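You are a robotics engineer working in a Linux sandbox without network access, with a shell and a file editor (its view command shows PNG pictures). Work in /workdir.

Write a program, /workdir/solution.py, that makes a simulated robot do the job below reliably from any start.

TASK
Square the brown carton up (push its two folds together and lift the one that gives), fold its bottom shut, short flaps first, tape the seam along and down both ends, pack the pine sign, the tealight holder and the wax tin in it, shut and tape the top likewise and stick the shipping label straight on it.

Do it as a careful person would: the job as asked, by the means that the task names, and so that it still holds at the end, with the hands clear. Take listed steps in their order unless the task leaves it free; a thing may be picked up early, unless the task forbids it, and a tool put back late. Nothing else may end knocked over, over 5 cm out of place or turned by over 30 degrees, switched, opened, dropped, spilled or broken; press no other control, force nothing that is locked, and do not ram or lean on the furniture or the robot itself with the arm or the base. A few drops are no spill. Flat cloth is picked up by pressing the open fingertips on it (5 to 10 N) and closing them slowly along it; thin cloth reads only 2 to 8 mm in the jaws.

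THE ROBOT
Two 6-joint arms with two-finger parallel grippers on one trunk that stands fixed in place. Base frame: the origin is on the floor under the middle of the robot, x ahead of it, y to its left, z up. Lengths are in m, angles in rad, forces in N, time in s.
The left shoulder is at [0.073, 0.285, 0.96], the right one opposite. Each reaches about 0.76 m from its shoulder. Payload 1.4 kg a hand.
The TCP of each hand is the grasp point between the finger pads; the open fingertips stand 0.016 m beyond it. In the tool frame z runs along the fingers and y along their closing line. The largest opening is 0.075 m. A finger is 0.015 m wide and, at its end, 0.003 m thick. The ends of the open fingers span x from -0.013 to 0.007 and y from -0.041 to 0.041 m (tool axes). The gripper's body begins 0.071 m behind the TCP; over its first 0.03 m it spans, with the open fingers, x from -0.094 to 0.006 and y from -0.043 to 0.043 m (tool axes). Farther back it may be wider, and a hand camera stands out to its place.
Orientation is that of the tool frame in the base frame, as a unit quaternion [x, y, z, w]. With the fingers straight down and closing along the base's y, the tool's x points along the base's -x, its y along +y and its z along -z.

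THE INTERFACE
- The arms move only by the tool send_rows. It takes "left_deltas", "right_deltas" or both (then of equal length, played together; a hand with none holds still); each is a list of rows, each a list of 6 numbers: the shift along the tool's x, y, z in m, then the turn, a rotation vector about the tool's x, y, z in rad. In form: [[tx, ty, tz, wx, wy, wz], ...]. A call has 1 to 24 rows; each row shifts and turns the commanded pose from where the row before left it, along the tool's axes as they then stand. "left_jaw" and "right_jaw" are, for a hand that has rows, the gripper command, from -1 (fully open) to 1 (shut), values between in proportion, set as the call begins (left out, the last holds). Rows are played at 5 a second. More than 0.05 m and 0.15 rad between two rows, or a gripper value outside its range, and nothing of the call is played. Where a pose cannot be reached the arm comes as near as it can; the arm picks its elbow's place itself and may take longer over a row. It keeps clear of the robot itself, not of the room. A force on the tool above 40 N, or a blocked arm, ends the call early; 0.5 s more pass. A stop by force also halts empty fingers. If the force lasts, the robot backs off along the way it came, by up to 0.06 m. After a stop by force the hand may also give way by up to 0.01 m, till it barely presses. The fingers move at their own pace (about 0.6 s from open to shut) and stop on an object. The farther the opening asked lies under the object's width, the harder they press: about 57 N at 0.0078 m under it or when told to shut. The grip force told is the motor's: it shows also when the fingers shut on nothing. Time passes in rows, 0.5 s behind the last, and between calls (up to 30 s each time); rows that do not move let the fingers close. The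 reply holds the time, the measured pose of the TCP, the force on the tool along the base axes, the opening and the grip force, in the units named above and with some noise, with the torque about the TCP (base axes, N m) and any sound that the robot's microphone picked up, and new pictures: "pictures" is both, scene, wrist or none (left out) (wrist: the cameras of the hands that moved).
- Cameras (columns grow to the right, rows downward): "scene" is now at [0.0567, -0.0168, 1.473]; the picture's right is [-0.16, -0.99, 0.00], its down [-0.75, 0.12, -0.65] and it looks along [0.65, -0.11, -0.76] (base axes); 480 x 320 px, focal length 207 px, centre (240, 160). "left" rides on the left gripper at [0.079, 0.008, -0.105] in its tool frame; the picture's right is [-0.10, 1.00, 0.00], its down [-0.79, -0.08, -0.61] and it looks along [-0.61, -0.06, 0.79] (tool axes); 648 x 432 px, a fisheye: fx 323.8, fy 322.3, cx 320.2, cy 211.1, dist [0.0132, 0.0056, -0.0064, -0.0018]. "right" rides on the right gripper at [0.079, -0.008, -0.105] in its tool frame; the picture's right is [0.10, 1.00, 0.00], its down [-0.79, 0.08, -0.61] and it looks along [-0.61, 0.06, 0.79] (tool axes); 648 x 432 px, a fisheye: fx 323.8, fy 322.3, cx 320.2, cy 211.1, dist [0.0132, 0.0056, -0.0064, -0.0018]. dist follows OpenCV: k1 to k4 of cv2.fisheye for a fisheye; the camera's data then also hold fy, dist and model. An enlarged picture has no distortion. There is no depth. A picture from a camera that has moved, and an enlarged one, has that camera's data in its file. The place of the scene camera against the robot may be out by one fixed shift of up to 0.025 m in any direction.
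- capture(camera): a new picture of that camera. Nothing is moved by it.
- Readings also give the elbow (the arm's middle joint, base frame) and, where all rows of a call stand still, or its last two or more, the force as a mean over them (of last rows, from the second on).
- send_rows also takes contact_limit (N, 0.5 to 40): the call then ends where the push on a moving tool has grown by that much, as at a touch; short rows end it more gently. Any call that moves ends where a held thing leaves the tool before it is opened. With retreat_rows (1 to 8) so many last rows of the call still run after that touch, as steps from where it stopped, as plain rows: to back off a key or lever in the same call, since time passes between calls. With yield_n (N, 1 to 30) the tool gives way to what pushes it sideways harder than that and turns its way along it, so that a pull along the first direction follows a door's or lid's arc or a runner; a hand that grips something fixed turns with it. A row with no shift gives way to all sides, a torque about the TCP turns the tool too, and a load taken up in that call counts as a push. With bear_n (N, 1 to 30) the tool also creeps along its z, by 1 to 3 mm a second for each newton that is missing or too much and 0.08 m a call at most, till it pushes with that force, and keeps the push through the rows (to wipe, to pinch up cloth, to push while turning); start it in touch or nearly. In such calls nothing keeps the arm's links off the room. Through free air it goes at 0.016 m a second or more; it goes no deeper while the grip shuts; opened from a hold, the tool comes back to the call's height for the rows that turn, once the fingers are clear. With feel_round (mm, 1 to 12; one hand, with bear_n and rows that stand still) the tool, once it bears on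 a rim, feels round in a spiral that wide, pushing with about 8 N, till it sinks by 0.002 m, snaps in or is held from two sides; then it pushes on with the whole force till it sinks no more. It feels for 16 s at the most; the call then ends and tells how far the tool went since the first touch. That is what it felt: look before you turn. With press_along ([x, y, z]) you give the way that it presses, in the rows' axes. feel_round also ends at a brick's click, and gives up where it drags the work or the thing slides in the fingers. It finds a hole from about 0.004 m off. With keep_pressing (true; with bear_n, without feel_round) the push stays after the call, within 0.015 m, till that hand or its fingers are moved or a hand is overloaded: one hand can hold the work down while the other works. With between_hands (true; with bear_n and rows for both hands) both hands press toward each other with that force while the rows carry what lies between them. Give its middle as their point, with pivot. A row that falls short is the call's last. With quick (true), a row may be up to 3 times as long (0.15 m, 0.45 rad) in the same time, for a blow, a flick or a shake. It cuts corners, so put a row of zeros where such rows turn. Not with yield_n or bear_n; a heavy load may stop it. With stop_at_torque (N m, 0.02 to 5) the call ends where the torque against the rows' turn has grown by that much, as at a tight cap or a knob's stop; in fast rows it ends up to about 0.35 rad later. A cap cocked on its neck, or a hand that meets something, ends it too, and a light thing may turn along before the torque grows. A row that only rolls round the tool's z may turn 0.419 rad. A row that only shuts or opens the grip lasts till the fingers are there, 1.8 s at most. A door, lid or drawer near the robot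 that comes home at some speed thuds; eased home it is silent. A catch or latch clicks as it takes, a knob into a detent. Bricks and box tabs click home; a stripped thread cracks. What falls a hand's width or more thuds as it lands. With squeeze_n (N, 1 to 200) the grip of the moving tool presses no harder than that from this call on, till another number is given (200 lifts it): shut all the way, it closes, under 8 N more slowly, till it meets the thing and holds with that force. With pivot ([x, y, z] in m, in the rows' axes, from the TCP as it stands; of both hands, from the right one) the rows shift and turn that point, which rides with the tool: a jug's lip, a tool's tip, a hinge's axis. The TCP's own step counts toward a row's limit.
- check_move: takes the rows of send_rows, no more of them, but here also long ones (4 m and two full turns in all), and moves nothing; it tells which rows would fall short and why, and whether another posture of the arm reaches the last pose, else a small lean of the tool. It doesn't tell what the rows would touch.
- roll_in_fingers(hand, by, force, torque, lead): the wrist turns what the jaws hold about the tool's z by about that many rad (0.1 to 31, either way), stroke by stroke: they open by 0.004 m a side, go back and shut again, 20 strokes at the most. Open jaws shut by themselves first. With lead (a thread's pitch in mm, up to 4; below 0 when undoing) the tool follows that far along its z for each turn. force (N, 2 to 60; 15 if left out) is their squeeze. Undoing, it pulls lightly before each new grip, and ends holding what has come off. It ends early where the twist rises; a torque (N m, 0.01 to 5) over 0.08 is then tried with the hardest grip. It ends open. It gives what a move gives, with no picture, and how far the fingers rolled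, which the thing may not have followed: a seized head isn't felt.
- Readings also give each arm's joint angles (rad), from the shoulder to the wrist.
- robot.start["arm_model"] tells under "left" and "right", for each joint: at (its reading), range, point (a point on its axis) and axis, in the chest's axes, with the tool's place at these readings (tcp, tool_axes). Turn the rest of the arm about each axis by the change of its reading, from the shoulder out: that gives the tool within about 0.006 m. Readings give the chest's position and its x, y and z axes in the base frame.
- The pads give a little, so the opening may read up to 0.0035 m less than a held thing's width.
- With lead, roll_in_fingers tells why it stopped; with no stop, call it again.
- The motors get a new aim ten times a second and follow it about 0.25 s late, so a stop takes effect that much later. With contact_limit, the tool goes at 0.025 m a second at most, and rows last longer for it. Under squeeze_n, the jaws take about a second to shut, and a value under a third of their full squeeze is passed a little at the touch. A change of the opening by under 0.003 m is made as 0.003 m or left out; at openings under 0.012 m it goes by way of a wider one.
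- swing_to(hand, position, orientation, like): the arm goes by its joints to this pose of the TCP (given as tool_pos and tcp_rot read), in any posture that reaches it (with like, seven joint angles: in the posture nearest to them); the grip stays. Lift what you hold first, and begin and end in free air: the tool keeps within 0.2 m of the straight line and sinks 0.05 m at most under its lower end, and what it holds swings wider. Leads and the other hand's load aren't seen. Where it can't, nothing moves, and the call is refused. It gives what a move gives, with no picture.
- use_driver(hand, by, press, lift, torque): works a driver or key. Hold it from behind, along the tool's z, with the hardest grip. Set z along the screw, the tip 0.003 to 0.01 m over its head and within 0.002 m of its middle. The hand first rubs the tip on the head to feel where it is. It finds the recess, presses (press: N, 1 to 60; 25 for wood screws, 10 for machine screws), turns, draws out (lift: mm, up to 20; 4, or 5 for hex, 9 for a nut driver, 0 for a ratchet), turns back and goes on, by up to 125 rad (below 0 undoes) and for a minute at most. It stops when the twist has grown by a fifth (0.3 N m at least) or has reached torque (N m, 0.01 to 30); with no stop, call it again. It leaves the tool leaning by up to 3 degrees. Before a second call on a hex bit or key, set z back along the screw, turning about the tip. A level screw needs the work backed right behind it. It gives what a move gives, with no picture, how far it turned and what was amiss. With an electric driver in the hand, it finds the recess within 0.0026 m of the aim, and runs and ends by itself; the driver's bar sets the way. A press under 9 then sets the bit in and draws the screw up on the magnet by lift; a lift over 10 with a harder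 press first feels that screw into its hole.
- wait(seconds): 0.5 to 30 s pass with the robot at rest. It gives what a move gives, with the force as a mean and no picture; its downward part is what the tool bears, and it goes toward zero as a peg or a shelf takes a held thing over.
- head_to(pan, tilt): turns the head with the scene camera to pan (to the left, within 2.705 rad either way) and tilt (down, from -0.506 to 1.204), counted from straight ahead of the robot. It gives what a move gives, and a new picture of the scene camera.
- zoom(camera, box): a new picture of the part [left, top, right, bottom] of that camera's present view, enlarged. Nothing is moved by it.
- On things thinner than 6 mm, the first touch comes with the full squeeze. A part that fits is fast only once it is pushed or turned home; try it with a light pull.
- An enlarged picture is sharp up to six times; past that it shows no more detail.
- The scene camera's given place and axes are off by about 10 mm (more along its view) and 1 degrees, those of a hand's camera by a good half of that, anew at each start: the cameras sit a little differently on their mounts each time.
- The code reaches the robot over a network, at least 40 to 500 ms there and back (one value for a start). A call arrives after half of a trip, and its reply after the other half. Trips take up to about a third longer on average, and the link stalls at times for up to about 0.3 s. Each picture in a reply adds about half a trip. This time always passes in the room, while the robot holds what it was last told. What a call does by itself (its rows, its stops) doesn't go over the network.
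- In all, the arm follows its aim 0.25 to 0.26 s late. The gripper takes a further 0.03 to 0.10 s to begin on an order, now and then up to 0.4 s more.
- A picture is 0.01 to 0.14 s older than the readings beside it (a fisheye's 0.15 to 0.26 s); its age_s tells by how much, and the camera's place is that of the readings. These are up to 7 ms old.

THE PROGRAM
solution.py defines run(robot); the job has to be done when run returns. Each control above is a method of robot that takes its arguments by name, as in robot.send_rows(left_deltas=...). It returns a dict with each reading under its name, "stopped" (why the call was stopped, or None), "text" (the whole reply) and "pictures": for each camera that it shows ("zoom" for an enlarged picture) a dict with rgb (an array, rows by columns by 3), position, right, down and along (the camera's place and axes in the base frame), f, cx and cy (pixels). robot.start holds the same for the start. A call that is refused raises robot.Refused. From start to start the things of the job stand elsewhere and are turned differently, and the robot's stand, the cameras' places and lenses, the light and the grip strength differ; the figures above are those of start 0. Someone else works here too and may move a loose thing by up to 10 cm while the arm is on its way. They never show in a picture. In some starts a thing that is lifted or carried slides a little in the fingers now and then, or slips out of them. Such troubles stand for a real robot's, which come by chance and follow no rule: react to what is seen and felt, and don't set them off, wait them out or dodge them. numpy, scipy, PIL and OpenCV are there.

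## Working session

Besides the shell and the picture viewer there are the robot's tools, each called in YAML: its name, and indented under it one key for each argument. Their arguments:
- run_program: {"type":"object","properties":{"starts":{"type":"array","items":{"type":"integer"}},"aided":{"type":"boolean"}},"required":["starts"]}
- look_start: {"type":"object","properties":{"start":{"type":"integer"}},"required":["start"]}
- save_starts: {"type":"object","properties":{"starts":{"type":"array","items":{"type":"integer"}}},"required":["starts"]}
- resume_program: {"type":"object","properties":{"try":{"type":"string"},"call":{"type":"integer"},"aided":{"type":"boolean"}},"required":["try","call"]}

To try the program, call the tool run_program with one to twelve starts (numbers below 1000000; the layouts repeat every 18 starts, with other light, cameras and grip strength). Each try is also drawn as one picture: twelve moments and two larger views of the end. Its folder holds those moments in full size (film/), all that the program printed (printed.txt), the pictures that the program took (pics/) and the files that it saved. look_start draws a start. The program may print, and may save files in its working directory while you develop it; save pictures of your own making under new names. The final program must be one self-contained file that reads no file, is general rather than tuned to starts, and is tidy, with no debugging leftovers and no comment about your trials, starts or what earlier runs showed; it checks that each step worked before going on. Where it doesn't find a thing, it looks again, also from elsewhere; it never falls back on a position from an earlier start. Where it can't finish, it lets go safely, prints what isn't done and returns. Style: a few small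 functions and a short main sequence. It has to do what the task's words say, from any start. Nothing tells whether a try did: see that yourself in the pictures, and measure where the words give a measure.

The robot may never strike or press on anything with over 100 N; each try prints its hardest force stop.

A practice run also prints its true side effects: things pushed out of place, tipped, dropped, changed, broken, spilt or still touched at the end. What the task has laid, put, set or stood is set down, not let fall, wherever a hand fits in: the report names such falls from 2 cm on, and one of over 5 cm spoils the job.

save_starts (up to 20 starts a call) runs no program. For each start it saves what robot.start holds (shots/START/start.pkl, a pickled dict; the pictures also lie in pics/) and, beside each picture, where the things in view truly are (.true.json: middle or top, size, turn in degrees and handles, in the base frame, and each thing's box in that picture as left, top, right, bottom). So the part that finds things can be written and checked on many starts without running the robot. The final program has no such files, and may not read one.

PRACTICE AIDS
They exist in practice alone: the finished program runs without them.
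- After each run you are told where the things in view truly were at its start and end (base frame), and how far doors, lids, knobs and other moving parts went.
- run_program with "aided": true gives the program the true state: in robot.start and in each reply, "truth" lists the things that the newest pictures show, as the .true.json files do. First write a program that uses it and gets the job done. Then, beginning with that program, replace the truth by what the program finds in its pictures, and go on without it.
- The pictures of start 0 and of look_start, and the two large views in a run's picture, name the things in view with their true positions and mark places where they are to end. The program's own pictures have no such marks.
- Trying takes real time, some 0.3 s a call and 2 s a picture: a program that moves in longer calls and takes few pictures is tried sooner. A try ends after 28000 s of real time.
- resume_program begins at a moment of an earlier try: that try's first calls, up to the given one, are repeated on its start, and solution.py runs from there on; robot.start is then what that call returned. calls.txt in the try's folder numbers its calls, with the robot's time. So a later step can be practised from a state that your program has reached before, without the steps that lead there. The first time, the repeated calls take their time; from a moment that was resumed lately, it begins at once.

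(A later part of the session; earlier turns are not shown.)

```bash
cd /workdir && wc -c src/*.py && cat src/a_geometry.py src/b_arms.py
```

```text
 2373 src/a_geometry.py
15140 src/b_arms.py
 4603 src/c_things.py
12446 src/d_eyes.py
 7685 src/d_find.py
10200 src/d_head.py
 7854 src/e_square.py
 9266 src/f_turn.py
 8252 src/g_flaps.py
 7271 src/h_tape.py
 4042 src/i_pack.py
 4436 src/j_label.py
 2635 src/y_flow.py
96203 total
"""Square up a flat carton, close and tape its bottom, pack it, close and tape its top, and label it."""
import contextlib
import functools
import itertools
import re
from collections import namedtuple

import cv2
import numpy as np
from scipy.optimize import least_squares
from scipy.spatial.transform import Rotation as Rot

# ---------------------------------------------------------------- geometry

AHEAD, LEFT, UP = np.eye(3)
ZERO = np.zeros(3)
SIDE = {'left': 1.0, 'right': -1.0}
OTHER = {'left': 'right', 'right': 'left'}
TABLE = 0.74
BOARD = TABLE + 0.015
TIP = np.array([-0.003, 0.0, 0.016])


class Trouble(Exception):
    """A step did not go as planned."""


def expect(holds, what):
    if not holds:
        raise Trouble(what)


def norm(v):
    return np.linalg.norm(v, axis=-1)


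def unit(v):
    return np.asarray(v, float) / norm(v)[..., None]


def cos(degrees):
    return np.cos(np.radians(degrees))


def sin(degrees):
    return np.sin(np.radians(degrees))


def wrap(degrees, period=360):
    return (degrees + period / 2) % period - period / 2


def turn(axis, degrees):
    return Rot.from_rotvec(unit(axis) * np.radians(degrees)).as_matrix()


def yawed(degrees):
    c, s = cos(degrees), sin(degrees)
    return np.array([[c, -s, 0], [s, c, 0], [0, 0, 1]])


def yaw_of(v):
    return np.degrees(np.arctan2(v[1], v[0]))


def frame(z, x):
    """Axes with the given z, and with x as near to the given x as can be."""
    z = unit(z)
    x = unit(x - z * (x @ z))
    return np.column_stack([x, np.cross(z, x), z])


def on_table(point):
    return np.array([point[0], point[1], TABLE])


class Pose(namedtuple('Pose', 'point axes force at', defaults=(ZERO, TIP))):
    """Where the work point `at` (tool axes) is to be, how the tool is turned, and with what force it pushes."""

    @property
    def tcp(self):
        return self.point - self.axes @ self.at

    def moved(self, by):
        return self._replace(point=self.point + by)

    def back(self, by):
        return self.moved(-by * self.axes[:, 2])

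    def pushing(self, force):
        return self._replace(force=force)


class Block(namedtuple('Block', 'middle axes half')):
    """A thing's bounding box."""

    def gap(self, points):
        out = np.abs((points - self.middle) @ self.axes) - self.half
        return norm(np.maximum(out, 0)) + np.minimum(out.max(-1), 0)


# ---------------------------------------------------------------- the arms

LOW = np.array([-2.5, -1.536, 0.3, -1.536, -1.536, -2.059])
HIGH = np.array([2.5, 2.059, 3.054, 1.536, 1.536, 2.059])
DRAG = np.array([0.005, 0.016, 0.019, 0.02, 0.018, 0.013])
STIFFNESS = np.array([80.0, 80, 80, 10, 10, 10])
PLATE = Block(np.array([-0.04, 0, 0.875]), np.eye(3), np.array([0.2, 0.42, 0.022]))
PALM = [(x, y, -0.085, 0.016) for x in (-0.08, -0.044, -0.008) for y in (-0.035, 0, 0.035)]
PALM += [(0.085, 0, -0.112, 0.022), (0.04, 0, -0.12, 0.01), (-0.044, 0, -0.11, 0.03), (-0.044, 0, -0.166, 0.03)]
FINGER = np.array([(-0.044, 0.034, -0.068, 0.014), (-0.032, 0.021, -0.046, 0.014), (-0.018, 0.008, -0.022, 0.011)])
BODY_BALLS = 11 + len(PALM) + 2 * len(FINGER) + 2


def shoulder(hand):
    return np.array([0.06, 0.3 * SIDE[hand], 0.96])


def chain(hand, q):
    """The tool's place and axes, and points along the arm, for joint angles q."""
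    yaw, lift, elbow, pitch, side, roll = np.moveaxis(q, -1, 0)[..., None]
    out = np.cos(yaw) * AHEAD + np.sin(yaw) * LEFT

    def ray(angle):
        return np.cos(angle) * out + np.sin(angle) * UP

    fore = np.pi / 2 - lift - elbow
    points = [shoulder(hand) + 0.02 * out]
    for length, angle in ((0.264, fore + elbow), (0.06, fore + np.pi / 2), (0.245, fore), (0.074, fore - pitch)):
        points.append(points[-1] + length * ray(angle))
    z = np.cos(side) * ray(fore - pitch) + np.sin(side) * np.cross(UP, out)
    under = ray(fore - pitch - np.pi / 2)
    x = np.cos(roll) * under + np.sin(roll) * np.cross(z, under)
    return points[-1] + 0.044 * x + 0.1662 * z, np.stack([x, np.cross(z, x), z], -1), points


def solve(hand, tcp, axes):
    """Joint angles for a pose, and by how much the tightest joint keeps within its range."""
    x, z = axes[..., 0], axes[..., 2]
    w = tcp - 0.1662 * z - 0.044 * x - shoulder(hand)
    out = unit(w * [1, 1, 0])
    side = np.arcsin(np.clip((z * np.cross(UP, out)).sum(-1), -1, 1))
    dip = np.arctan2(-z[..., 2], (z * out).sum(-1))
    r, h = norm(w[..., :2]) - 0.02 - 0.074 * np.cos(dip), w[..., 2] + 0.074 * np.sin(dip)
    a, b, d = 0.264, np.hypot(0.245, 0.06), np.hypot(r, h)
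    upper = np.arctan2(h, r) + np.arccos(np.clip((a * a + d * d - b * b) / (2 * a * d), -1, 1))
    fore = np.arctan2(h - a * np.sin(upper), r - a * np.cos(upper)) - np.arctan2(0.06, 0.245)
    under = -np.sin(dip)[..., None] * out - np.cos(dip)[..., None] * UP
    roll = np.arctan2((x * np.cross(z, under)).sum(-1), (x * under).sum(-1))
    q = np.stack([np.arctan2(w[..., 1], w[..., 0]), np.pi / 2 - upper, upper - fore, dip + fore, side, roll], -1)
    return q, np.minimum(np.minimum(q - LOW, HIGH - q).min(-1), 10 * (a + b - d))


def joints(hand, poses):
    return solve(hand, np.array([p.tcp for p in poses]), np.array([p.axes for p in poses]))


def jacobian(hand, q, at):
    tcp, axes, _ = chain(hand, q + 1e-4 * np.eye(7, 6))
    points = tcp + axes @ at
    return (points[:6] - points[6]) / 1e-4


def balls(hand, q, opening=0.0, held=()):
    """Balls (x, y, z, radius) that fill the arm, the hand and what it holds, all but the fingertips."""
    tcp, axes, (root, elbow, bend, wrist, knuckle) = chain(hand, q)
    fingers = [(FINGER + [0, opening / 2, 0, 0]) * [1, k, 1, 1] for k in (-1, 1)]
    tool = np.vstack([PALM, *fingers, np.reshape(held, (-1, 4))])
    links = [(root, elbow, k, 0.042) for k in (0.4, 0.7, 1)] + [(bend, wrist, k / 6, 0.037) for k in range(7)]
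    links += [(wrist, knuckle, 0.6, 0.042)]
    middles = np.concatenate([np.stack([a + k * (b - a) for a, b, k, _ in links], -2),
                              tcp[..., None, :] + tool[:, :3] @ np.swapaxes(axes, -1, -2)], -2)
    radii = np.broadcast_to([link[3] for link in links] + list(tool[:, 3]), middles.shape[:-1])
    return np.concatenate([middles, radii[..., None]], -1)


def apart(a, b):
    a, b = a[..., :, None, :], b[..., None, :, :]
    return (norm(a[..., :3] - b[..., :3]) - a[..., 3] - b[..., 3]).min((-1, -2))


class Arm:
    """One soft arm. It is led ahead of its joints' friction and bent by the force that is wanted."""

    def __init__(self, name, tcp, axes):
        self.name = name
        self.opening = 0.075
        self.take()
        self.restart(tcp, axes)

    def restart(self, tcp, axes, sure=False):
        self.command, self.aim, self.sure = (tcp, axes), Pose(tcp + axes @ TIP, axes), sure
        self.lead, self.bias = np.zeros(6), ZERO

    def take(self, held=(), weight=0.0, weight_at=ZERO, origin=None):
        """Note the load, as balls in the tool's axes, and the pose in which it was taken."""
        self.held, self.weight, self.weight_at, self.origin = held, weight, weight_at, origin

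    def balls(self, q):
        tips = [(-0.003, k * self.opening / 2, 0.008, 0.01) for k in (-1, 1)]
        return balls(self.name, q, self.opening, [*tips, *self.held])

    def row(self, aim):
        """Step the command toward aim, and give that step as a row."""
        before, q = joints(self.name, [self.aim, aim])[0]
        self.aim, self.lead = aim, np.clip(self.lead + 8 * (q - before), -DRAG, DRAG)
        torque = jacobian(self.name, q, aim.at) @ aim.force + self.weight * jacobian(self.name, q, self.weight_at) @ UP
        q = solve(self.name, aim.tcp + self.bias, aim.axes)[0] + self.lead + torque / STIFFNESS
        tcp, axes, _ = chain(self.name, np.clip(q, LOW + 0.02, HIGH - 0.02))
        p, R = self.command
        shift, spin = R.T @ (tcp - p), Rot.from_matrix(R.T @ axes).as_rotvec()
        k = 1 / max(1, norm(shift) / 0.049, norm(spin) / 0.148)
        self.command = p + k * R @ shift, R @ Rot.from_rotvec(k * spin).as_matrix()
        return [float(k * v) for v in (*shift, *spin)]


def between(a, b, k):
    start = a.tcp + a.axes @ b.at
    spin = Rot.from_matrix(a.axes.T @ b.axes).as_rotvec()
    return Pose(start + k * (b.point - start), a.axes @ Rot.from_rotvec(k * spin).as_matrix(),
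                a.force + k * (b.force - a.force), b.at)


def row_count(a, b, step):
    shift = norm(a.tcp + a.axes @ b.at - b.point) / step
    spin = Rot.from_matrix(a.axes.T @ b.axes).magnitude() / min(0.13, 0.06 + 3 * step)
    return int(np.ceil(max(1, shift, spin, norm(b.force - a.force) / 2.5) - 1e-6))


class Arms:
    """Both arms, the newest readings, and the things that the arms have to keep clear of."""

    def __init__(self, robot):
        self.robot, self.reply, self.things, self.heard = robot, robot.start, {}, set()
        self.arm = {hand: Arm(hand, *self.reading(hand)) for hand in SIDE}
        self.chance = np.random.default_rng(0)

    def reading(self, hand):
        return np.array(self.reply[hand + '_tool_pos']), Rot.from_quat(self.reply[hand + '_tcp_rot']).as_matrix()

    def aim(self, hand):
        return self.arm[hand].aim

    def where(self, hand, at=None):
        tcp, axes = self.reading(hand)
        return tcp + axes @ (self.aim(hand).at if at is None else at)

    def lag(self, hand):
        return self.aim(hand).point - self.where(hand)

    def gap(self, hand):
        return self.reply[hand + '_finger_gap']

    def body(self, hand):
        return self.arm[hand].balls(solve(hand, *self.reading(hand))[0])

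    def move(self, step=0.03, rest=0, opening=None, **ways):
        """Lead each named hand through its pose or list of poses; two hands keep in step."""
        ways, aims = {h: [self.aim(h)] + ([w] if isinstance(w, Pose) else list(w)) for h, w in ways.items()}, []
        for i in range(1, min(map(len, ways.values()))):
            count = max(row_count(w[i - 1], w[i], step) for w in ways.values())
            aims += [{hand: between(w[i - 1], w[i], (k + 1) / count) for hand, w in ways.items()} for k in range(count)]
        aims += aims[-1:] * rest
        jaws = {} if opening is None else opening if isinstance(opening, dict) else dict.fromkeys(ways, opening)
        for hand, width in jaws.items():
            self.arm[hand].opening = width
        while aims:
            aims = aims[self.play(aims[:24], jaws):]

    def play(self, aims, jaws):
        """Send one row for each of the aims, and tell how many were played. That open fingers lose touch is no trouble."""
        arms = [self.arm[hand] for hand in aims[0]]
        self.reply = self.robot.send_rows(**{arm.name + '_deltas': [arm.row(aim[arm.name]) for aim in aims] for arm in arms},
                                          **{hand + '_jaw': 1 - width / 0.0375 for hand, width in jaws.items()})
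        self.heard.update(re.findall(r'\w+', ' '.join(re.findall(r'^heard.*', self.reply['text'], re.M))))
        if not self.reply['stopped'] and 'out of reach' not in self.reply['text']:
            return len(aims)
        lost = re.search(r'row (\d+) \((\w+) hand\): the held thing left', self.reply['stopped'] or '')
        if lost and lost[2] in SIDE and self.arm[lost[2]].opening > 0:
            for arm in arms:
                arm.command, arm.aim = self.reading(arm.name), aims[:int(lost[1])][-1][arm.name]
            return int(lost[1])
        for arm in arms:
            arm.restart(*self.reading(arm.name))
        raise Trouble('the arm was stopped: ' + (self.reply['stopped'] or 'out of reach'))

    def grip(self, **openings):
        self.move(rest=4, opening=openings, **{hand: self.aim(hand) for hand in openings})

    def trim(self, hand, *directions):
        """Make up for what the hand lags behind its aim, in all directions or in the given ones."""
        lag, arm = self.lag(hand), self.arm[hand]
        arm.bias = np.clip(arm.bias + 0.8 * (sum(d * (d @ lag) for d in directions) if directions else lag), -0.03, 0.03)

    def reach(self, step=0.012, **poses):
        """Move hands through free air to their poses, and make up for what they fall short."""
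        self.move(step=step, rest=1, **poses)
        for _ in range(2):
            if max(norm(self.lag(hand)) for hand in poses) < 0.005:
                return
            for hand in poses:
                self.trim(hand)
            self.move(rest=2, **poses)

    def clearance(self, body, ignore=()):
        middles, radii = body[..., :3], body[..., 3]
        gaps = [thing.gap(middles) for name, thing in self.things.items() if name not in ignore]
        gaps = np.min([middles[..., 2] - TABLE, PLATE.gap(middles), *gaps], 0) - radii
        return np.minimum(gaps.min(-1), apart(body[..., :2, :], body[..., 11:, :]))

    def room(self, ignore=(), opening=0.0, **ways):
        """How much room (m) the arms have in the tightest of these poses; a joint near its end counts as tight."""
        rooms, bodies = [], []
        for hand, poses in ways.items():
            q, margin = joints(hand, poses)
            width = opening.get(hand, 0.0) if isinstance(opening, dict) else opening
            bodies.append(balls(hand, q, width, self.arm[hand].held))
            rooms += [margin.min() / 6, self.clearance(bodies[-1], ignore).min()]
        return min(rooms + [apart(*bodies).min() + 0.01] if len(bodies) == 2 else rooms)

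    def route(self, hand, goal, other, ignore):
        """Joint angles along a smooth way to goal that keeps clear of the things and of the other arm's way."""
        arm, t = self.arm[hand], np.linspace(0, 1, len(other))[:, None]
        a, b = np.clip(joints(hand, [arm.aim, goal])[0], LOW, HIGH)

        def way(bends):
            return np.clip(a + t * (b - a) + 3 * t * (1 - t) * ((1 - t) * bends[:, :1] + t * bends[:, 1:]), LOW, HIGH)

        def shortfall(bends):
            body = arm.balls(way(bends))
            gaps = np.minimum(self.clearance(body, ignore), apart(body[..., 5::2, :], other[..., 5::2, :]) - 0.015)
            need = np.minimum(gaps[0, 0] + 0.12 * t.T, gaps[0, -1] + 0.12 * (1 - t.T))
            return np.maximum(np.minimum(need, 0.03) - gaps, 0).max(1)

        raised = np.array([joints(hand, [pose.back(0.02).moved(by * UP) for pose in (arm.aim, goal)])[0] for by in (0.05, 0.12)])
        tries = np.concatenate([np.zeros((1, 2, 6)), raised - [(2 * a + b) / 3, (a + 2 * b) / 3]])
        for spread in (0.35, 0.35, 0.25, 0.25, 0.15, 0.15, 0.1, 0.1):
            best = tries[None, np.argmin(100 * shortfall(tries) + 0.2 * norm(tries).sum(1))]
            if shortfall(best)[0] < 0.002:
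                break
            tries = np.concatenate([best, best + spread * self.chance.normal(size=(100, 2, 6))])
        return way(best)[0]

    def travel(self, opening=None, ignore=(), **goals):
        """Bring hands through free air to their goals, and settle them there."""
        for hand in goals:
            if not self.arm[hand].sure:
                self.resume(hand)
        bodies, ways = {hand: np.repeat(self.body(hand)[None], 17, 0) for hand in SIDE}, {}
        for hand, goal in goals.items():
            ways[hand] = self.route(hand, goal, bodies[OTHER[hand]], ignore)
            bodies[hand] = self.arm[hand].balls(ways[hand])
            self.arm[hand].bias = ZERO
        stride = max(np.abs(np.diff(q, axis=0)).max() for q in ways.values())
        every = max(k for k in (1, 2, 4) if k == 1 or k * stride < 0.12)
        for hand, q in ways.items():
            tcp, axes, _ = chain(hand, q[every:-1:every])
            ways[hand] = [Pose(p, R, ZERO, ZERO) for p, R in zip(tcp, axes)] + [goals[hand]]
        self.move(step=0.045, rest=1, opening=opening, **ways)
        for hand in goals:
            self.trim(hand)

    def resume(self, hand):
        """Tell the arm its pose anew, as the command is not known after a stop."""
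        tcp, axes, _ = chain(hand, np.clip(solve(hand, *self.reading(hand))[0], LOW + 0.02, HIGH - 0.02))
        with contextlib.suppress(self.robot.Refused):
            self.reply = self.robot.swing_to(hand=hand, position=tcp.tolist(), orientation=Rot.from_matrix(axes).as_quat().tolist())
            self.arm[hand].restart(tcp, axes, sure=True)

    def withdraw(self, *hands, by=0.04):
        """Ease off, and draw the fingers back and up out of the work."""
        aims = {hand: self.aim(hand).pushing(ZERO) for hand in hands}
        self.move(step=0.015, **{hand: [aim, aim.back(by).moved(0.4 * by * UP)] for hand, aim in aims.items()})

    def set_down(self, hand, pose, opening):
        self.travel(**{hand: pose.moved(0.03 * UP)})
        self.move(step=0.006, rest=1, **{hand: pose.moved(-0.004 * UP)})
        self.arm[hand].take()
        self.move(**{hand: pose})
        self.grip(**{hand: opening})
        self.move(step=0.02, **{hand: pose.back(0.08)})

    def park(self, *hands):
        """Take hands up and aside, out of the head's view."""
        self.travel(**{h: Pose(np.array([0.22, 0.5 * SIDE[h], 0.985]), down(50 * SIDE[h])) for h in hands or SIDE})


def down(yaw=0.0):
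    """Fingers straight down, the hand's camera on the side that is nearest at yaw 0."""
    return yawed(yaw) @ np.diag([-1.0, 1, -1])


def in_step(*moments):
    return {hand: [moment[hand] for moment in moments] for hand in moments[0]}


def best(score, *choices):
    """The combination of choices that scores highest; of equals, the first."""
    return max(itertools.product(*choices), key=lambda c: score(*c))
```

```bash
cd /workdir && cat src/c_things.py src/d_eyes.py src/d_find.py
```

```text
# ---------------------------------------------------------------- the things

LYING, BOTTOM_UP, LYING_TAPED, UPRIGHT = range(4)
NEAR, FAR, LEFT_END, RIGHT_END = range(4)
HALF_LENGTH, HALF_WIDTH, LONG_HINGE, SHORT_HINGE, FLAP = 0.105, 0.075, 0.051, 0.047, 0.075
CARD, FLAT = 0.0035, 2
OPEN, SHUT = (0, 0, 0, 0), (90, 90, 90, 90)


class Carton(namedtuple('Carton', 'foot yaw turns skew flaps taped', defaults=(90, OPEN, False))):
    """foot: the middle of the side it rests on. turns: how often it has been tipped away from the robot.
    skew: the angle between its walls. flaps: how far the four flaps that point up are folded in; taped: whether for good."""

    @property
    def axes(self):
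        return yawed(self.yaw)

    @property
    def across(self):
        return self.axes[:, 0]

    @property
    def along(self):
        return self.axes[:, 1]

    @property
    def middle(self):
        if self.turns == LYING:
            return self.foot + HALF_WIDTH * (sin(self.skew) * UP - cos(self.skew) * self.along) + CARD * UP
        return self.foot + {BOTTOM_UP: LONG_HINGE + FLAP, LYING_TAPED: HALF_WIDTH + CARD, UPRIGHT: 0.054}[self.turns] * UP

    @property
    def top(self):
        return self.middle + 0.053 * UP

    def fold(self, skew):
        """Where the fold that gives is, with the lying carton opened to skew."""
        return self.foot - (HALF_LENGTH + 0.15 * cos(skew)) * self.along + (0.15 * sin(skew) + CARD) * UP

    def faces(self):
        """Walls and flaps, each as a corner and two sides."""
        axis, along, side = (self.axes @ turn(LEFT, 90 * self.turns)).T
        slant = sin(self.skew) * side - cos(self.skew) * along
        end = sin(self.skew) * along + cos(self.skew) * side
        sign = -1 if self.turns == UPRIGHT else 1
        walls = [(-sign * HALF_WIDTH * slant, 2 * HALF_LENGTH * along, -sign * side, LONG_HINGE),
                 (sign * HALF_WIDTH * slant, 2 * HALF_LENGTH * along, sign * side, LONG_HINGE),
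                 (HALF_LENGTH * along, 2 * HALF_WIDTH * slant, end, SHORT_HINGE),
                 (-HALF_LENGTH * along, 2 * HALF_WIDTH * slant, -end, SHORT_HINGE)]
        bottom = self.flaps if self.turns == BOTTOM_UP else OPEN if self.turns == LYING else SHUT
        top = self.flaps if self.turns == UPRIGHT else OPEN
        faces = []
        for (middle, run, out, hinge), *angles in zip(walls, bottom, top):
            corner = self.middle + middle + 0.003 * out - run / 2
            faces.append((corner - hinge * axis, run, 2 * hinge * axis))
            faces += [(corner + k * hinge * axis + 0.015 * run, 0.97 * run, FLAP * (k * cos(a) * axis - sin(a) * out))
                      for k, a in zip((-1, 1), angles)]
        return np.array(faces)

    def corners(self):
        faces = self.faces()
        return np.vstack([faces[:, 0] + a * faces[:, 1] + b * faces[:, 2] for a in (0, 0.5, 1) for b in (0, 1)])

    def block(self):
        corners = self.corners() @ self.axes
        return Block(self.axes @ (corners.max(0) + corners.min(0)) / 2, self.axes, np.ptp(corners, axis=0) / 2)


ROLLER = 0.012
ROLL = np.array([-0.109, 0.059, 0])
GUN_BALLS = [(x, 0.0335, 0, 0.016) for x in np.linspace(-0.165, -0.282, 5)] + [(-0.025, 0.018, 0, 0.026), (-0.06, 0.03, 0, 0.028)]
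GUN_BALLS = np.array(GUN_BALLS + [(*(ROLL + 0.028 * yawed(a)[0]), 0.03) for a in range(0, 360, 60)])


class Gun(namedtuple('Gun', 'roller axes')):
    """The tape gun. Its x runs from the handle to the roller, its y toward the roll's side."""

    def block(self):
        return Block(self.roller + self.axes @ [-0.1415, 0.0505, 0], self.axes, np.array([0.154, 0.063, 0.029]))


class Hold(namedtuple('Hold', 'at axes')):
    """The gun's roller and axes in the tool's axes."""

    def pose(self, gun, force=ZERO):
        return Pose(gun.roller, gun.axes @ self.axes.T, force, self.at)

    def gun(self, tcp, axes):
        return Gun(tcp + axes @ self.at, axes @ self.axes)

    def load(self):
        held = np.column_stack([self.at + GUN_BALLS[:, :3] @ self.axes.T, GUN_BALLS[:, 3]])
        return held, 4.5, self.at + self.axes @ [-0.125, 0.045, 0]


def handle_hold(side, slant, behind):
    """A hold on the handle, with the hand's camera toward the roller (side -1) or away from it (side 1)."""
    z, y = np.array([cos(slant), 0, -sin(slant)]), side * LEFT
    axes = np.array([np.cross(y, z), y, z])
    return Hold(-axes @ ([-behind, 0.0335, 0] + 0.002 * z), axes)


GOODS = {'pine sign': (0.14, 0.05, 0.019), 'tealight holder': (0.052, 0.052, 0.04), 'wax tin': (0.056, 0.056, 0.028)}
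LABEL = (0.114, 0.076, 0.0002)

# ---------------------------------------------------------------- seeing

NO_FACES, NOTHING = np.zeros((0, 3, 3)), np.zeros((0, 2, 3))


def above(values, level, width):
    return 0.5 + 0.5 * np.tanh((values - level) / width)


def sides(faces):
    """The four sides of each face (corner, side, side), as lines (start, run)."""
    o, u, v = np.moveaxis(faces, 1, 0)
    return np.stack([np.concatenate([o, o + v, o, o + u]), np.concatenate([u, u, v, v])], 1)


def solid(faces, lines=NOTHING):
    """A shape: its faces, and the lines at which edges are to be seen."""
    return faces, np.concatenate([sides(faces), lines])


def box_faces(block):
    """The top and the four upright faces of a block."""
    a, b, c = (2 * block.axes * block.half).T
    o = block.middle - (a + b + c) / 2
    return np.array([(o + c, a, b), (o, a, c), (o + b, a, c), (o, b, c), (o + a, b, c)])


def ring(middle, axes, radius, count=20):
    """A circle about the axes' z, as lines."""
    angles = np.linspace(0, 360, count + 1)
    points = middle + 1.008 * radius * (np.outer(cos(angles), axes[:, 0]) + np.outer(sin(angles), axes[:, 1]))
    return np.stack([points[:-1], np.diff(points, axis=0)], 1)


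class Sketch:
    """Points on the edges and spots on the faces of a shape, as far as an eye sees them."""

    def __init__(self, shape, eye, pitch=0.008):
        (faces, lines), self.pitch = shape, pitch
        counts = np.maximum(1, norm(lines[:, 1]) // pitch).astype(int)
        self.line = np.repeat(np.arange(len(lines)), counts)
        self.part = np.concatenate([(np.arange(n) + 0.5) / n for n in counts])[:, None]
        points = self.edges(shape)[0]
        keep = np.flatnonzero(self.in_sight(points, faces, eye))
        keep = keep[np.unique(np.round(unit(points[keep] - eye) / pitch), axis=0, return_index=True)[1]]
        self.line, self.part = self.line[keep], self.part[keep]
        self.points, self.ways = self.edges(shape)
        grid = np.array(list(itertools.product((np.arange(7) + 0.5) / 7, repeat=2)))
        spots = (faces[:, :1] + grid @ faces[:, 1:]).reshape(-1, 3)
        areas = np.abs((np.repeat(np.cross(faces[:, 1], faces[:, 2]), 49, 0) * unit(eye - spots)).sum(1)) / 49
        keep = self.in_sight(spots, faces, eye)
        self.spots, self.areas = spots[keep], areas[keep]

    def edges(self, shape):
        lines = shape[1][self.line]
        return lines[:, 0] + self.part * lines[:, 1], unit(lines[:, 1])

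    @staticmethod
    def in_sight(points, faces, eye):
        normals, rays = np.cross(faces[:, 1], faces[:, 2]), eye - points
        t = ((faces[:, 0] * normals).sum(1) - points @ normals.T) / (rays @ normals.T + 1e-15)
        hits = points[:, None] + t[..., None] * rays[:, None] - faces[:, 0]
        uv = np.einsum('pfi,fij->pfj', hits, np.linalg.pinv(faces[:, 1:]))
        return ~((t > 0.002) & (uv > 0).all(2) & (uv < 1).all(2)).any(1)


class View:
    """A picture of the head camera: where its pixels look, which colours and which edges they show."""

    def __init__(self, picture, mount=np.zeros(6), whole=None, hidden=()):
        self.picture, self.focal = picture, picture['f']
        self.centre = np.array([picture['cx'], picture['cy']]) - 0.5
        self.remount(mount)
        logs = np.log(cv2.GaussianBlur(picture['rgb'].astype(np.float32), (0, 0), 1.0) + 4)
        self.tone = np.array([logs.mean(2), logs[..., 0] - logs[..., 1], logs[..., 1] - logs[..., 2]])
        self.wood = self.wood_tone() if whole is None else whole.wood + self.tone_against(whole)
        self.open = np.ones(logs.shape[:2], np.float32)
        if whole:
            self.open[max(0, int(self.project(PLATE_EDGE + 0.008 * AHEAD)[1])):] = 0
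        for ball in hidden:
            radius = self.focal * (ball[3] + 0.004) / max(0.1, (ball[:3] - self.eye) @ self.axes[:, 2])
            cv2.circle(self.open, tuple(np.clip(self.project(ball[:3]), -9999, 9999).astype(int).tolist()), int(radius), 0, -1)
        down_slope, right_slope = np.gradient(self.tone * np.float32([1, 2, 1.5])[:, None, None], axis=(1, 2))
        xx, xy, yy = (right_slope ** 2).sum(0), (right_slope * down_slope).sum(0), (down_slope ** 2).sum(0)
        self.slopes = np.sqrt([np.abs(xx * float(sin(a) ** 2) - xy * float(sin(2 * a)) + yy * float(cos(a) ** 2)) for a in range(0, 180, 15)])
        edges = self.slopes / (self.slopes + 0.03)
        edges -= np.roll(edges, 6, 0)
        self.edges = {blur: np.array([(cv2.GaussianBlur(cv2.dilate(e, np.ones((blur, blur))), (0, 0), 0.4 * blur + 0.4) - 0.06) * self.open
                                      for e in edges]) for blur in (1, 5)}

    def remount(self, mount):
        """mount: how the camera really sits against what it tells, as a shift and a turn."""
        self.eye = self.picture['position'] + mount[:3]
        self.axes = Rot.from_rotvec(mount[3:]).as_matrix() @ np.column_stack([self.picture[k] for k in ('right', 'down', 'along')])

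    def wood_tone(self):
        table = np.array(list(itertools.product(np.arange(0.36, 0.66, 0.01), np.arange(-0.75, 0.55, 0.01), [TABLE])))
        tones = self.tones(table)
        return np.median(tones[(tones[:, 1] > 0.12) & (tones[:, 2] > 0.22)], 0)

    def tones(self, points):
        return np.column_stack([self.sample(tone, self.project(points)) for tone in self.tone])

    def tone_against(self, whole):
        """By how much this picture is lighter and tinted, where it shows the same as the first one."""
        points = self.at_height(np.array(list(itertools.product(range(8, 480, 16), range(8, 320, 16)))), TABLE)
        changes = self.tones(points) - whole.tones(points)
        changes = changes[(np.abs(changes[:, 1:]).max(1) < 0.08) & (np.abs(whole.tones(points)[:, 0] - whole.wood[0]) < 0.6)]
        return np.median(changes, 0) if len(changes) > 20 else ZERO

    def colour(self, name):
        """How surely (0 to 1) each pixel has that colour; colours are told against the table's wood."""
        light, red, yellow = self.tone - self.wood[:, None, None]
        grey = above(-red, 0.1, 0.03) * above(-yellow, 0.14, 0.03) * above(red, -0.36, 0.03)
        return {'card': lambda: above(cv2.GaussianBlur(yellow - 1.5 * red, (0, 0), 1.5), 0, 0.03) * above(yellow, -0.1, 0.03) * above(red, -0.15, 0.03),
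                'wood': lambda: above(-np.abs(yellow - 2.1 * red), -0.2, 0.04) * above(yellow, -0.12, 0.03) * above(light, -0.7, 0.1),
                'grey': lambda: grey,
                'black': lambda: grey * above(-light, -0.1, 0.1),
                'white': lambda: grey * above(light, 0.45, 0.1),
                'maroon': lambda: above(red, 0.1, 0.03) * above(-yellow, 0.15, 0.02) * above(-red, -0.4, 0.03),
                'red': lambda: above(red - 0.5 * yellow, 0.45, 0.04) * above(-yellow, 0.1, 0.04),
                'walnut': lambda: above(red, 0.12, 0.03) * above(yellow, -0.14, 0.02),
                'green': lambda: above(-red, 0.38, 0.03)}[name]().astype(np.float32)

    def project(self, points):
        d = (points - self.eye) @ self.axes
        return self.centre + self.focal * d[..., :2] / np.maximum(d[..., 2:], 0.05)

    def at_height(self, pixels, z):
        rays = ((pixels - self.centre) / self.focal) @ self.axes[:, :2].T + self.axes[:, 2]
        return self.eye + rays * (z - self.eye[2]) / np.minimum(rays[..., 2:], -0.01)

    @staticmethod
    def sample(image, pixels, layer=None):
        u, v = np.moveaxis(pixels, -1, 0).astype(np.float32)
        if layer is not None:
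            height = image.shape[1]
            image, v = image.reshape(-1, image.shape[2]), np.where((v >= 0) & (v <= height - 1), v + height * layer, -9).astype(np.float32)
        shape = (-1, u.shape[-1])
        return cv2.remap(image, u.reshape(shape), v.reshape(shape), cv2.INTER_LINEAR).reshape(u.shape) if u.size else u

    def directed(self, points, ways):
        pixels = self.project(points)
        way = self.project(points + 0.002 * ways) - pixels
        return pixels, way, np.round(np.arctan2(way[..., 1], way[..., 0]) * 12 / np.pi).astype(int) % 12

    def match(self, sketch, paint, blur, pivot=ZERO, moves=np.zeros((1, 3))):
        """How well a sketch fits the edges and the paint, for each of the moves (x, y, yaw about pivot)."""
        turns = Rot.from_euler('z', -moves[:, 2:], degrees=True).as_matrix()
        shifts = (pivot + moves * [1, 1, 0])[:, None]
        pixels, _, layer = self.directed((sketch.points - pivot) @ turns + shifts, sketch.ways @ turns)
        spots = self.sample(paint, self.project((sketch.spots - pivot) @ turns + shifts))
        return sketch.pitch * self.sample(self.edges[blur], pixels, layer).sum(1) + 25 * spots @ sketch.areas

    def paint(self, name):
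        return (self.colour(name) - 0.5) * self.open

    def search(self, shape, x, paint, reach, swing, step=0.008, swing_step=5):
        """The best of the shape's placings x = (x, y, yaw, ...) on a grid, and its score."""
        shifts, yaws = np.arange(-(reach // step), reach // step + 1) * step, np.arange(-(swing // swing_step), swing // swing_step + 1) * swing_step
        moves = np.array(list(itertools.product(shifts, shifts, yaws)))
        scores = self.match(Sketch(shape(x), self.eye, 0.012), paint, 5, on_table(x), moves)
        return np.concatenate([x[:3] + moves[scores.argmax()], x[3:]]), scores.max()

    def sightings(self, shape, reach, pitch=0.006):
        """Look across the shape's edges for the picture's; gives a function for how far a shape's edges miss those."""
        sketch = Sketch(shape, self.eye, pitch)
        pixels, way, layer = self.directed(sketch.points, sketch.ways)
        across, offsets = unit(way + 1e-9) @ [[0, 1], [-1, 0]], np.arange(-reach, reach + 0.1, 0.25)
        found = self.sample(self.edges[1], pixels[:, None] + offsets[:, None] * across[:, None], layer[:, None])
        nearest = (found * np.exp(-0.7 * (offsets / reach) ** 2)).argmax(1)
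        seen = pixels + offsets[nearest, None] * across
        weight = np.clip(found[np.arange(len(found)), nearest], 0, 0.4) * (norm(way) * norm(sketch.points - self.eye) > 0.0005 * self.focal)
        return lambda shape: 2 * weight * ((self.project(sketch.edges(shape)[0]) - seen) * across).sum(1)

    def refine(self, shape, x, spread, reaches=(6, 3, 2)):
        """Fit the numbers x of a shape to the picture's edges; spread tells how far each may be off."""
        guess, spread = np.array(x, float), np.array(spread, float)
        x = np.zeros(len(guess))
        for reach in reaches:
            miss = self.sightings(shape(guess + x * spread), reach)
            x = adjust(lambda x: miss(shape(guess + x * spread)), x)
        return guess + x * spread

    def quality(self, shape, colour):
        """How much of a shape is in view, how clear its edges are there, and how much of it has its colour."""
        sketch = Sketch(shape, self.eye)
        pixels, _, layer = self.directed(sketch.points, sketch.ways)
        shown, spots = self.sample(self.open, pixels), self.project(sketch.spots)
        areas = sketch.areas * self.sample(self.open, spots)
        return (shown.mean(), self.sample(self.edges[1], pixels, layer).sum() / (shown.sum() + 1),
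                self.sample(self.colour(colour), spots) @ areas / (areas.sum() + 1e-9))

    def merit(self, shape, colour):
        shown, edges, coloured = self.quality(shape, colour)
        return min(shown, 0.4) * edges * (0.2 + coloured)

    def peak(self, colour, z, size, near, within):
        """Where, at height z, a patch of that size shows most of a colour."""
        xs, ys = (near[k] + np.arange(-within[k], within[k], 0.004) for k in (0, 1))
        grid = np.stack(np.broadcast_arrays(xs[:, None], ys, z), -1)
        amount = self.sample(self.colour(colour) * self.open, self.project(grid))
        return grid.reshape(-1, 3)[cv2.GaussianBlur(amount, (0, 0), size / 0.012, borderType=cv2.BORDER_CONSTANT).argmax()]


def adjust(misses, x):
    """Robust Gauss-Newton steps; x is scaled so that it is expected to be about 0 +- 1."""
    for _ in range(2):
        now = misses(x)
        slope = np.column_stack([(misses(x + 0.01 * e) - now) / 0.01 for e in np.eye(len(x))])
        step = np.zeros(len(x))
        for _ in range(6):
            weighted = slope.T / (1 + ((now + slope @ step) / 0.6) ** 2)
            step = np.linalg.solve(weighted @ slope + np.eye(len(x)), -weighted @ now - x)
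        x = x + step
    return x


# ---------------------------------------------------------------- finding the things

BLACK_BOARD, RED_BOARD = (0.33, 0.28, 0.015), (0.2, 0.26, 0.015)
LABEL_HEIGHT = BOARD + 0.075
PLATE_EDGE = np.array([0.156, -0.25, 0.893])
COLOUR_AND_SWING = {'pine sign': ('wood', 90), 'tealight holder': ('walnut', 45), 'wax tin': ('green', 0)}
MOUNT_SPREAD = 0.01
PRIOR = [0.0004, 50]


def standing(x, size, foot):
    return Block(np.array([x[0], x[1], foot + size[2] / 2]), yawed(x[2]), np.array(size) / 2)


def slab(size, foot):
    """The shape, by (x, y, yaw), of a block that stands at height foot."""
    return lambda x: solid(box_faces(standing(x, size, foot)))


def square(middle, axes, side):
    return np.array([(middle - axes @ [side / 2, side / 2, 0], side * axes[:, 0], side * axes[:, 1])])


def good_shape(name, foot):
    def shape(x):
        block = standing(x, GOODS[name], foot)
        top = block.middle + block.half[2] * UP
        if name == 'wax tin':
            rim, height = ring(top, block.axes, 0.028, 16), 2 * block.half[2] * UP
            wall = np.concatenate([ring(top, block.axes, 0.027, 16), np.tile(-height, (16, 1, 1))], 1)
            return np.vstack([wall, square(top, block.axes, 0.039)]), np.vstack([rim, rim - [height, ZERO]])
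        return solid(box_faces(block), ring(top, block.axes, 0.0204) if name == 'tealight holder' else NOTHING)
    return shape


def gun_shape(gun):
    def top(point, z):
        return gun.roller + gun.axes @ (point + z * UP)

    handle = box_faces(Block(top(np.array([-0.231, 0.033, 0]), 0), gun.axes, np.array([0.064, 0.01, 0.018])))
    rings = [ring(top(point, z), gun.axes, radius)
             for point, z, radius in ((ROLL, 0.026, 0.053), (ROLL, 0.026, 0.0375), (ROLL, 0.029, 0.0145), (ZERO, 0.0275, ROLLER))]
    return np.vstack([handle, square(top(ROLL, 0.026), gun.axes, 0.04)]), np.vstack([sides(handle), *rings])


def lying_gun(x):
    """The gun on its board, by (x, y, yaw) of its roll."""
    return Gun(np.array([x[0], x[1], BOARD + 0.029]) - yawed(x[2]) @ ROLL, yawed(x[2]))


def hanging_label(x):
    """The label's shape by (x, y, yaw, z) of its held end, and by how it is rolled, is pitched and droops."""
    axes = yawed(x[2]) @ turn(AHEAD, x[4])
    runs, width = [LABEL[0] / 3 * axes @ turn(LEFT, x[5] + k * x[6])[:, 0] for k in (0, 0.7, 1)], LABEL[1] * axes[:, 1]
    corners = np.cumsum([x[[0, 1, 3]] - width / 2, *runs[:2]], 0)
    faces = np.array([(corner, run, width) for corner, run in zip(corners, runs)])
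    return faces, sides(faces)[[*range(7), 11]]


def leaflet(x):
    axes = yawed(x[2]) @ turn(LEFT, 35)
    return Block(on_table(x) + axes @ [0.1, 0, 0.156], axes, np.array([0.1, 0.214, 0.15]))


def leaflet_shape(x):
    return NO_FACES, sides(box_faces(leaflet(x))[3:4])


def plate_shape(x):
    return NO_FACES, np.array([(PLATE_EDGE, 0.35 * LEFT)])


def carton_of(box, x):
    return box._replace(foot=on_table(x), yaw=x[2], skew=x[3], flaps=tuple(x[4:]))


def carton_shape(box):
    """The carton's shape by (x, y, yaw, skew, four flaps)."""
    return lambda x: solid(carton_of(box, x).faces())


def carton_numbers(box):
    return np.array([*box.foot[:2], box.yaw, box.skew, *box.flaps])


def fit(view, shape, colour, guess, reach, swing):
    """(x, y, yaw) of a thing of a known shape and colour."""
    paint = view.paint(colour)
    x = view.search(shape, np.array(guess, float), paint, reach, swing, max(0.004, reach / 8))[0]
    x = view.search(shape, x, paint, max(0.006, reach / 8), min(swing, 4), 0.003, 2)[0]
    return view.refine(shape, x, [0.01, 0.01, 3])


def fit_carton(view, box, reach=0.024, swing=10):
    """The carton near a guess."""
    shape, paint = carton_shape(box), view.paint('card')

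    def varied(x, index, values):
        return [np.concatenate([x[:index], [value], x[index + 1:]]) for value in values]

    def sharpness(x):
        return view.match(Sketch(shape(x), view.eye), paint * (box.turns == LYING), 1)[0]

    shears, folds = box.turns in (LYING, BOTTOM_UP) and not box.taped, box.turns in (BOTTOM_UP, UPRIGHT) and not box.taped
    x = view.search(shape, carton_numbers(box), paint, reach, swing, 0.008 if reach < 0.05 else 0.012)[0]
    if shears:
        skews = (FLAT, 13, 22, 32, 43, 54, 65, 75, 83, 90, 98, 108) if box.turns == LYING else (68, 75, 82, 90, 98)
        tries = varied(x, 3, [skew for skew in skews if abs(skew - box.skew) < 25])
        x = max((view.search(shape, t, paint, 0.016, 0 if box.turns == LYING else 5) for t in tries), key=lambda found: found[1])[0]
    x = view.search(shape, x, paint, 0.008, 4, 0.004, 2)[0]
    spread = [0.01, 0.01, 3, *np.where([shears and x[3] > FLAT] + [folds] * 4, 4, 1e-3)]
    x = view.refine(shape, x, spread)
    if box.turns == LYING and x[3] > 50:
        skews = np.add.outer([x[3], 180 - x[3]], np.arange(-9, 10, 1.5)).flat
        x = max((t + np.pad(0.15 * (cos(t[3]) - cos(x[3])) * yawed(x[2])[:2, 1], (0, 6)) for t in varied(x, 3, skews)), key=sharpness)
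    elif folds:
        for index, (guess, most) in enumerate(zip(box.flaps, (97, 97, 112, 112)), 4):
            x = max(varied(x, index, range(-45, most, 3)), key=lambda t: sharpness(t) - PRIOR[0] * min(abs(t[index] - guess), PRIOR[1]))
    return carton_of(box, view.refine(shape, x, spread, (2, 2)))


def fit_held_gun(view, gun, grip):
    """The gun near a guess, which is off mainly by a turn about the grip."""
    def turned(x):
        spin = Rot.from_rotvec(x[3:]).as_matrix()
        return Gun(grip + x[:3] + spin @ (gun.roller - grip), spin @ gun.axes)

    def shape(x):
        return gun_shape(turned(x))

    paint, swings = view.paint('red'), np.arange(-0.2, 0.21, 0.05)
    tries = [np.concatenate([ZERO, gun.axes @ [0, a, b]]) for a in swings for b in swings[2:-2]]
    x = max(tries, key=lambda x: view.match(Sketch(shape(x), view.eye), paint, 5)[0])
    return turned(view.refine(shape, x, [0.003, 0.003, 0.003, 0.05, 0.05, 0.05]))


def fingertip(view, tip, way):
    """Where the shut fingers end in a picture: at the last grey along their way."""
    pixel, ahead = view.project(tip), unit(view.project(tip + 0.01 * way) - view.project(tip))
    scale = view.focal / norm(tip - view.eye)
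    grey = np.argwhere(cv2.morphologyEx((view.colour('grey') > 0.5).astype(np.uint8), cv2.MORPH_OPEN, np.ones((3, 3))))[:, ::-1]
    grey = grey[norm(grey - pixel) < 0.04 * scale]
    if len(grey) < 30:
        return None
    reach = (grey - pixel) @ ahead
    return grey[reach > reach.max() - 0.002 * scale].mean(0) if reach.max() < 0.032 * scale else None


def plate_offset(view):
    """How far ahead of its place the edge of the robot's own plate seems to lie."""
    offsets = np.arange(-0.05, 0.05, 0.001)
    grid = PLATE_EDGE + offsets[:, None, None] * AHEAD + np.linspace(0, 0.35, 30)[:, None] * LEFT
    return offsets[np.cumsum(view.sample(view.colour('grey'), view.project(grid)).mean(1) - 0.6).argmax()]


def calibrate(sights, mount):
    """The camera's mount that fits best to things of known size and height; a sight is (view, shape, (x, y, yaw))."""
    numbers = np.concatenate([mount / MOUNT_SPREAD, np.zeros(3 * len(sights))])

    def shapes(numbers):
        for (view, shape, x), change in zip(sights, numbers[6:].reshape(-1, 3)):
            view.remount(numbers[:6] * MOUNT_SPREAD)
            yield view, shape(x + change * [0.05, 0.05, 5])

    for reach in (6, 5, 4, 3, 2, 2):
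        misses = [view.sightings(shape, reach, 0.008) for view, shape in shapes(numbers)]
        numbers = adjust(lambda numbers: np.concatenate([miss(shape) for miss, (_, shape) in zip(misses, shapes(numbers))]), numbers)
    return numbers[:6] * MOUNT_SPREAD
```

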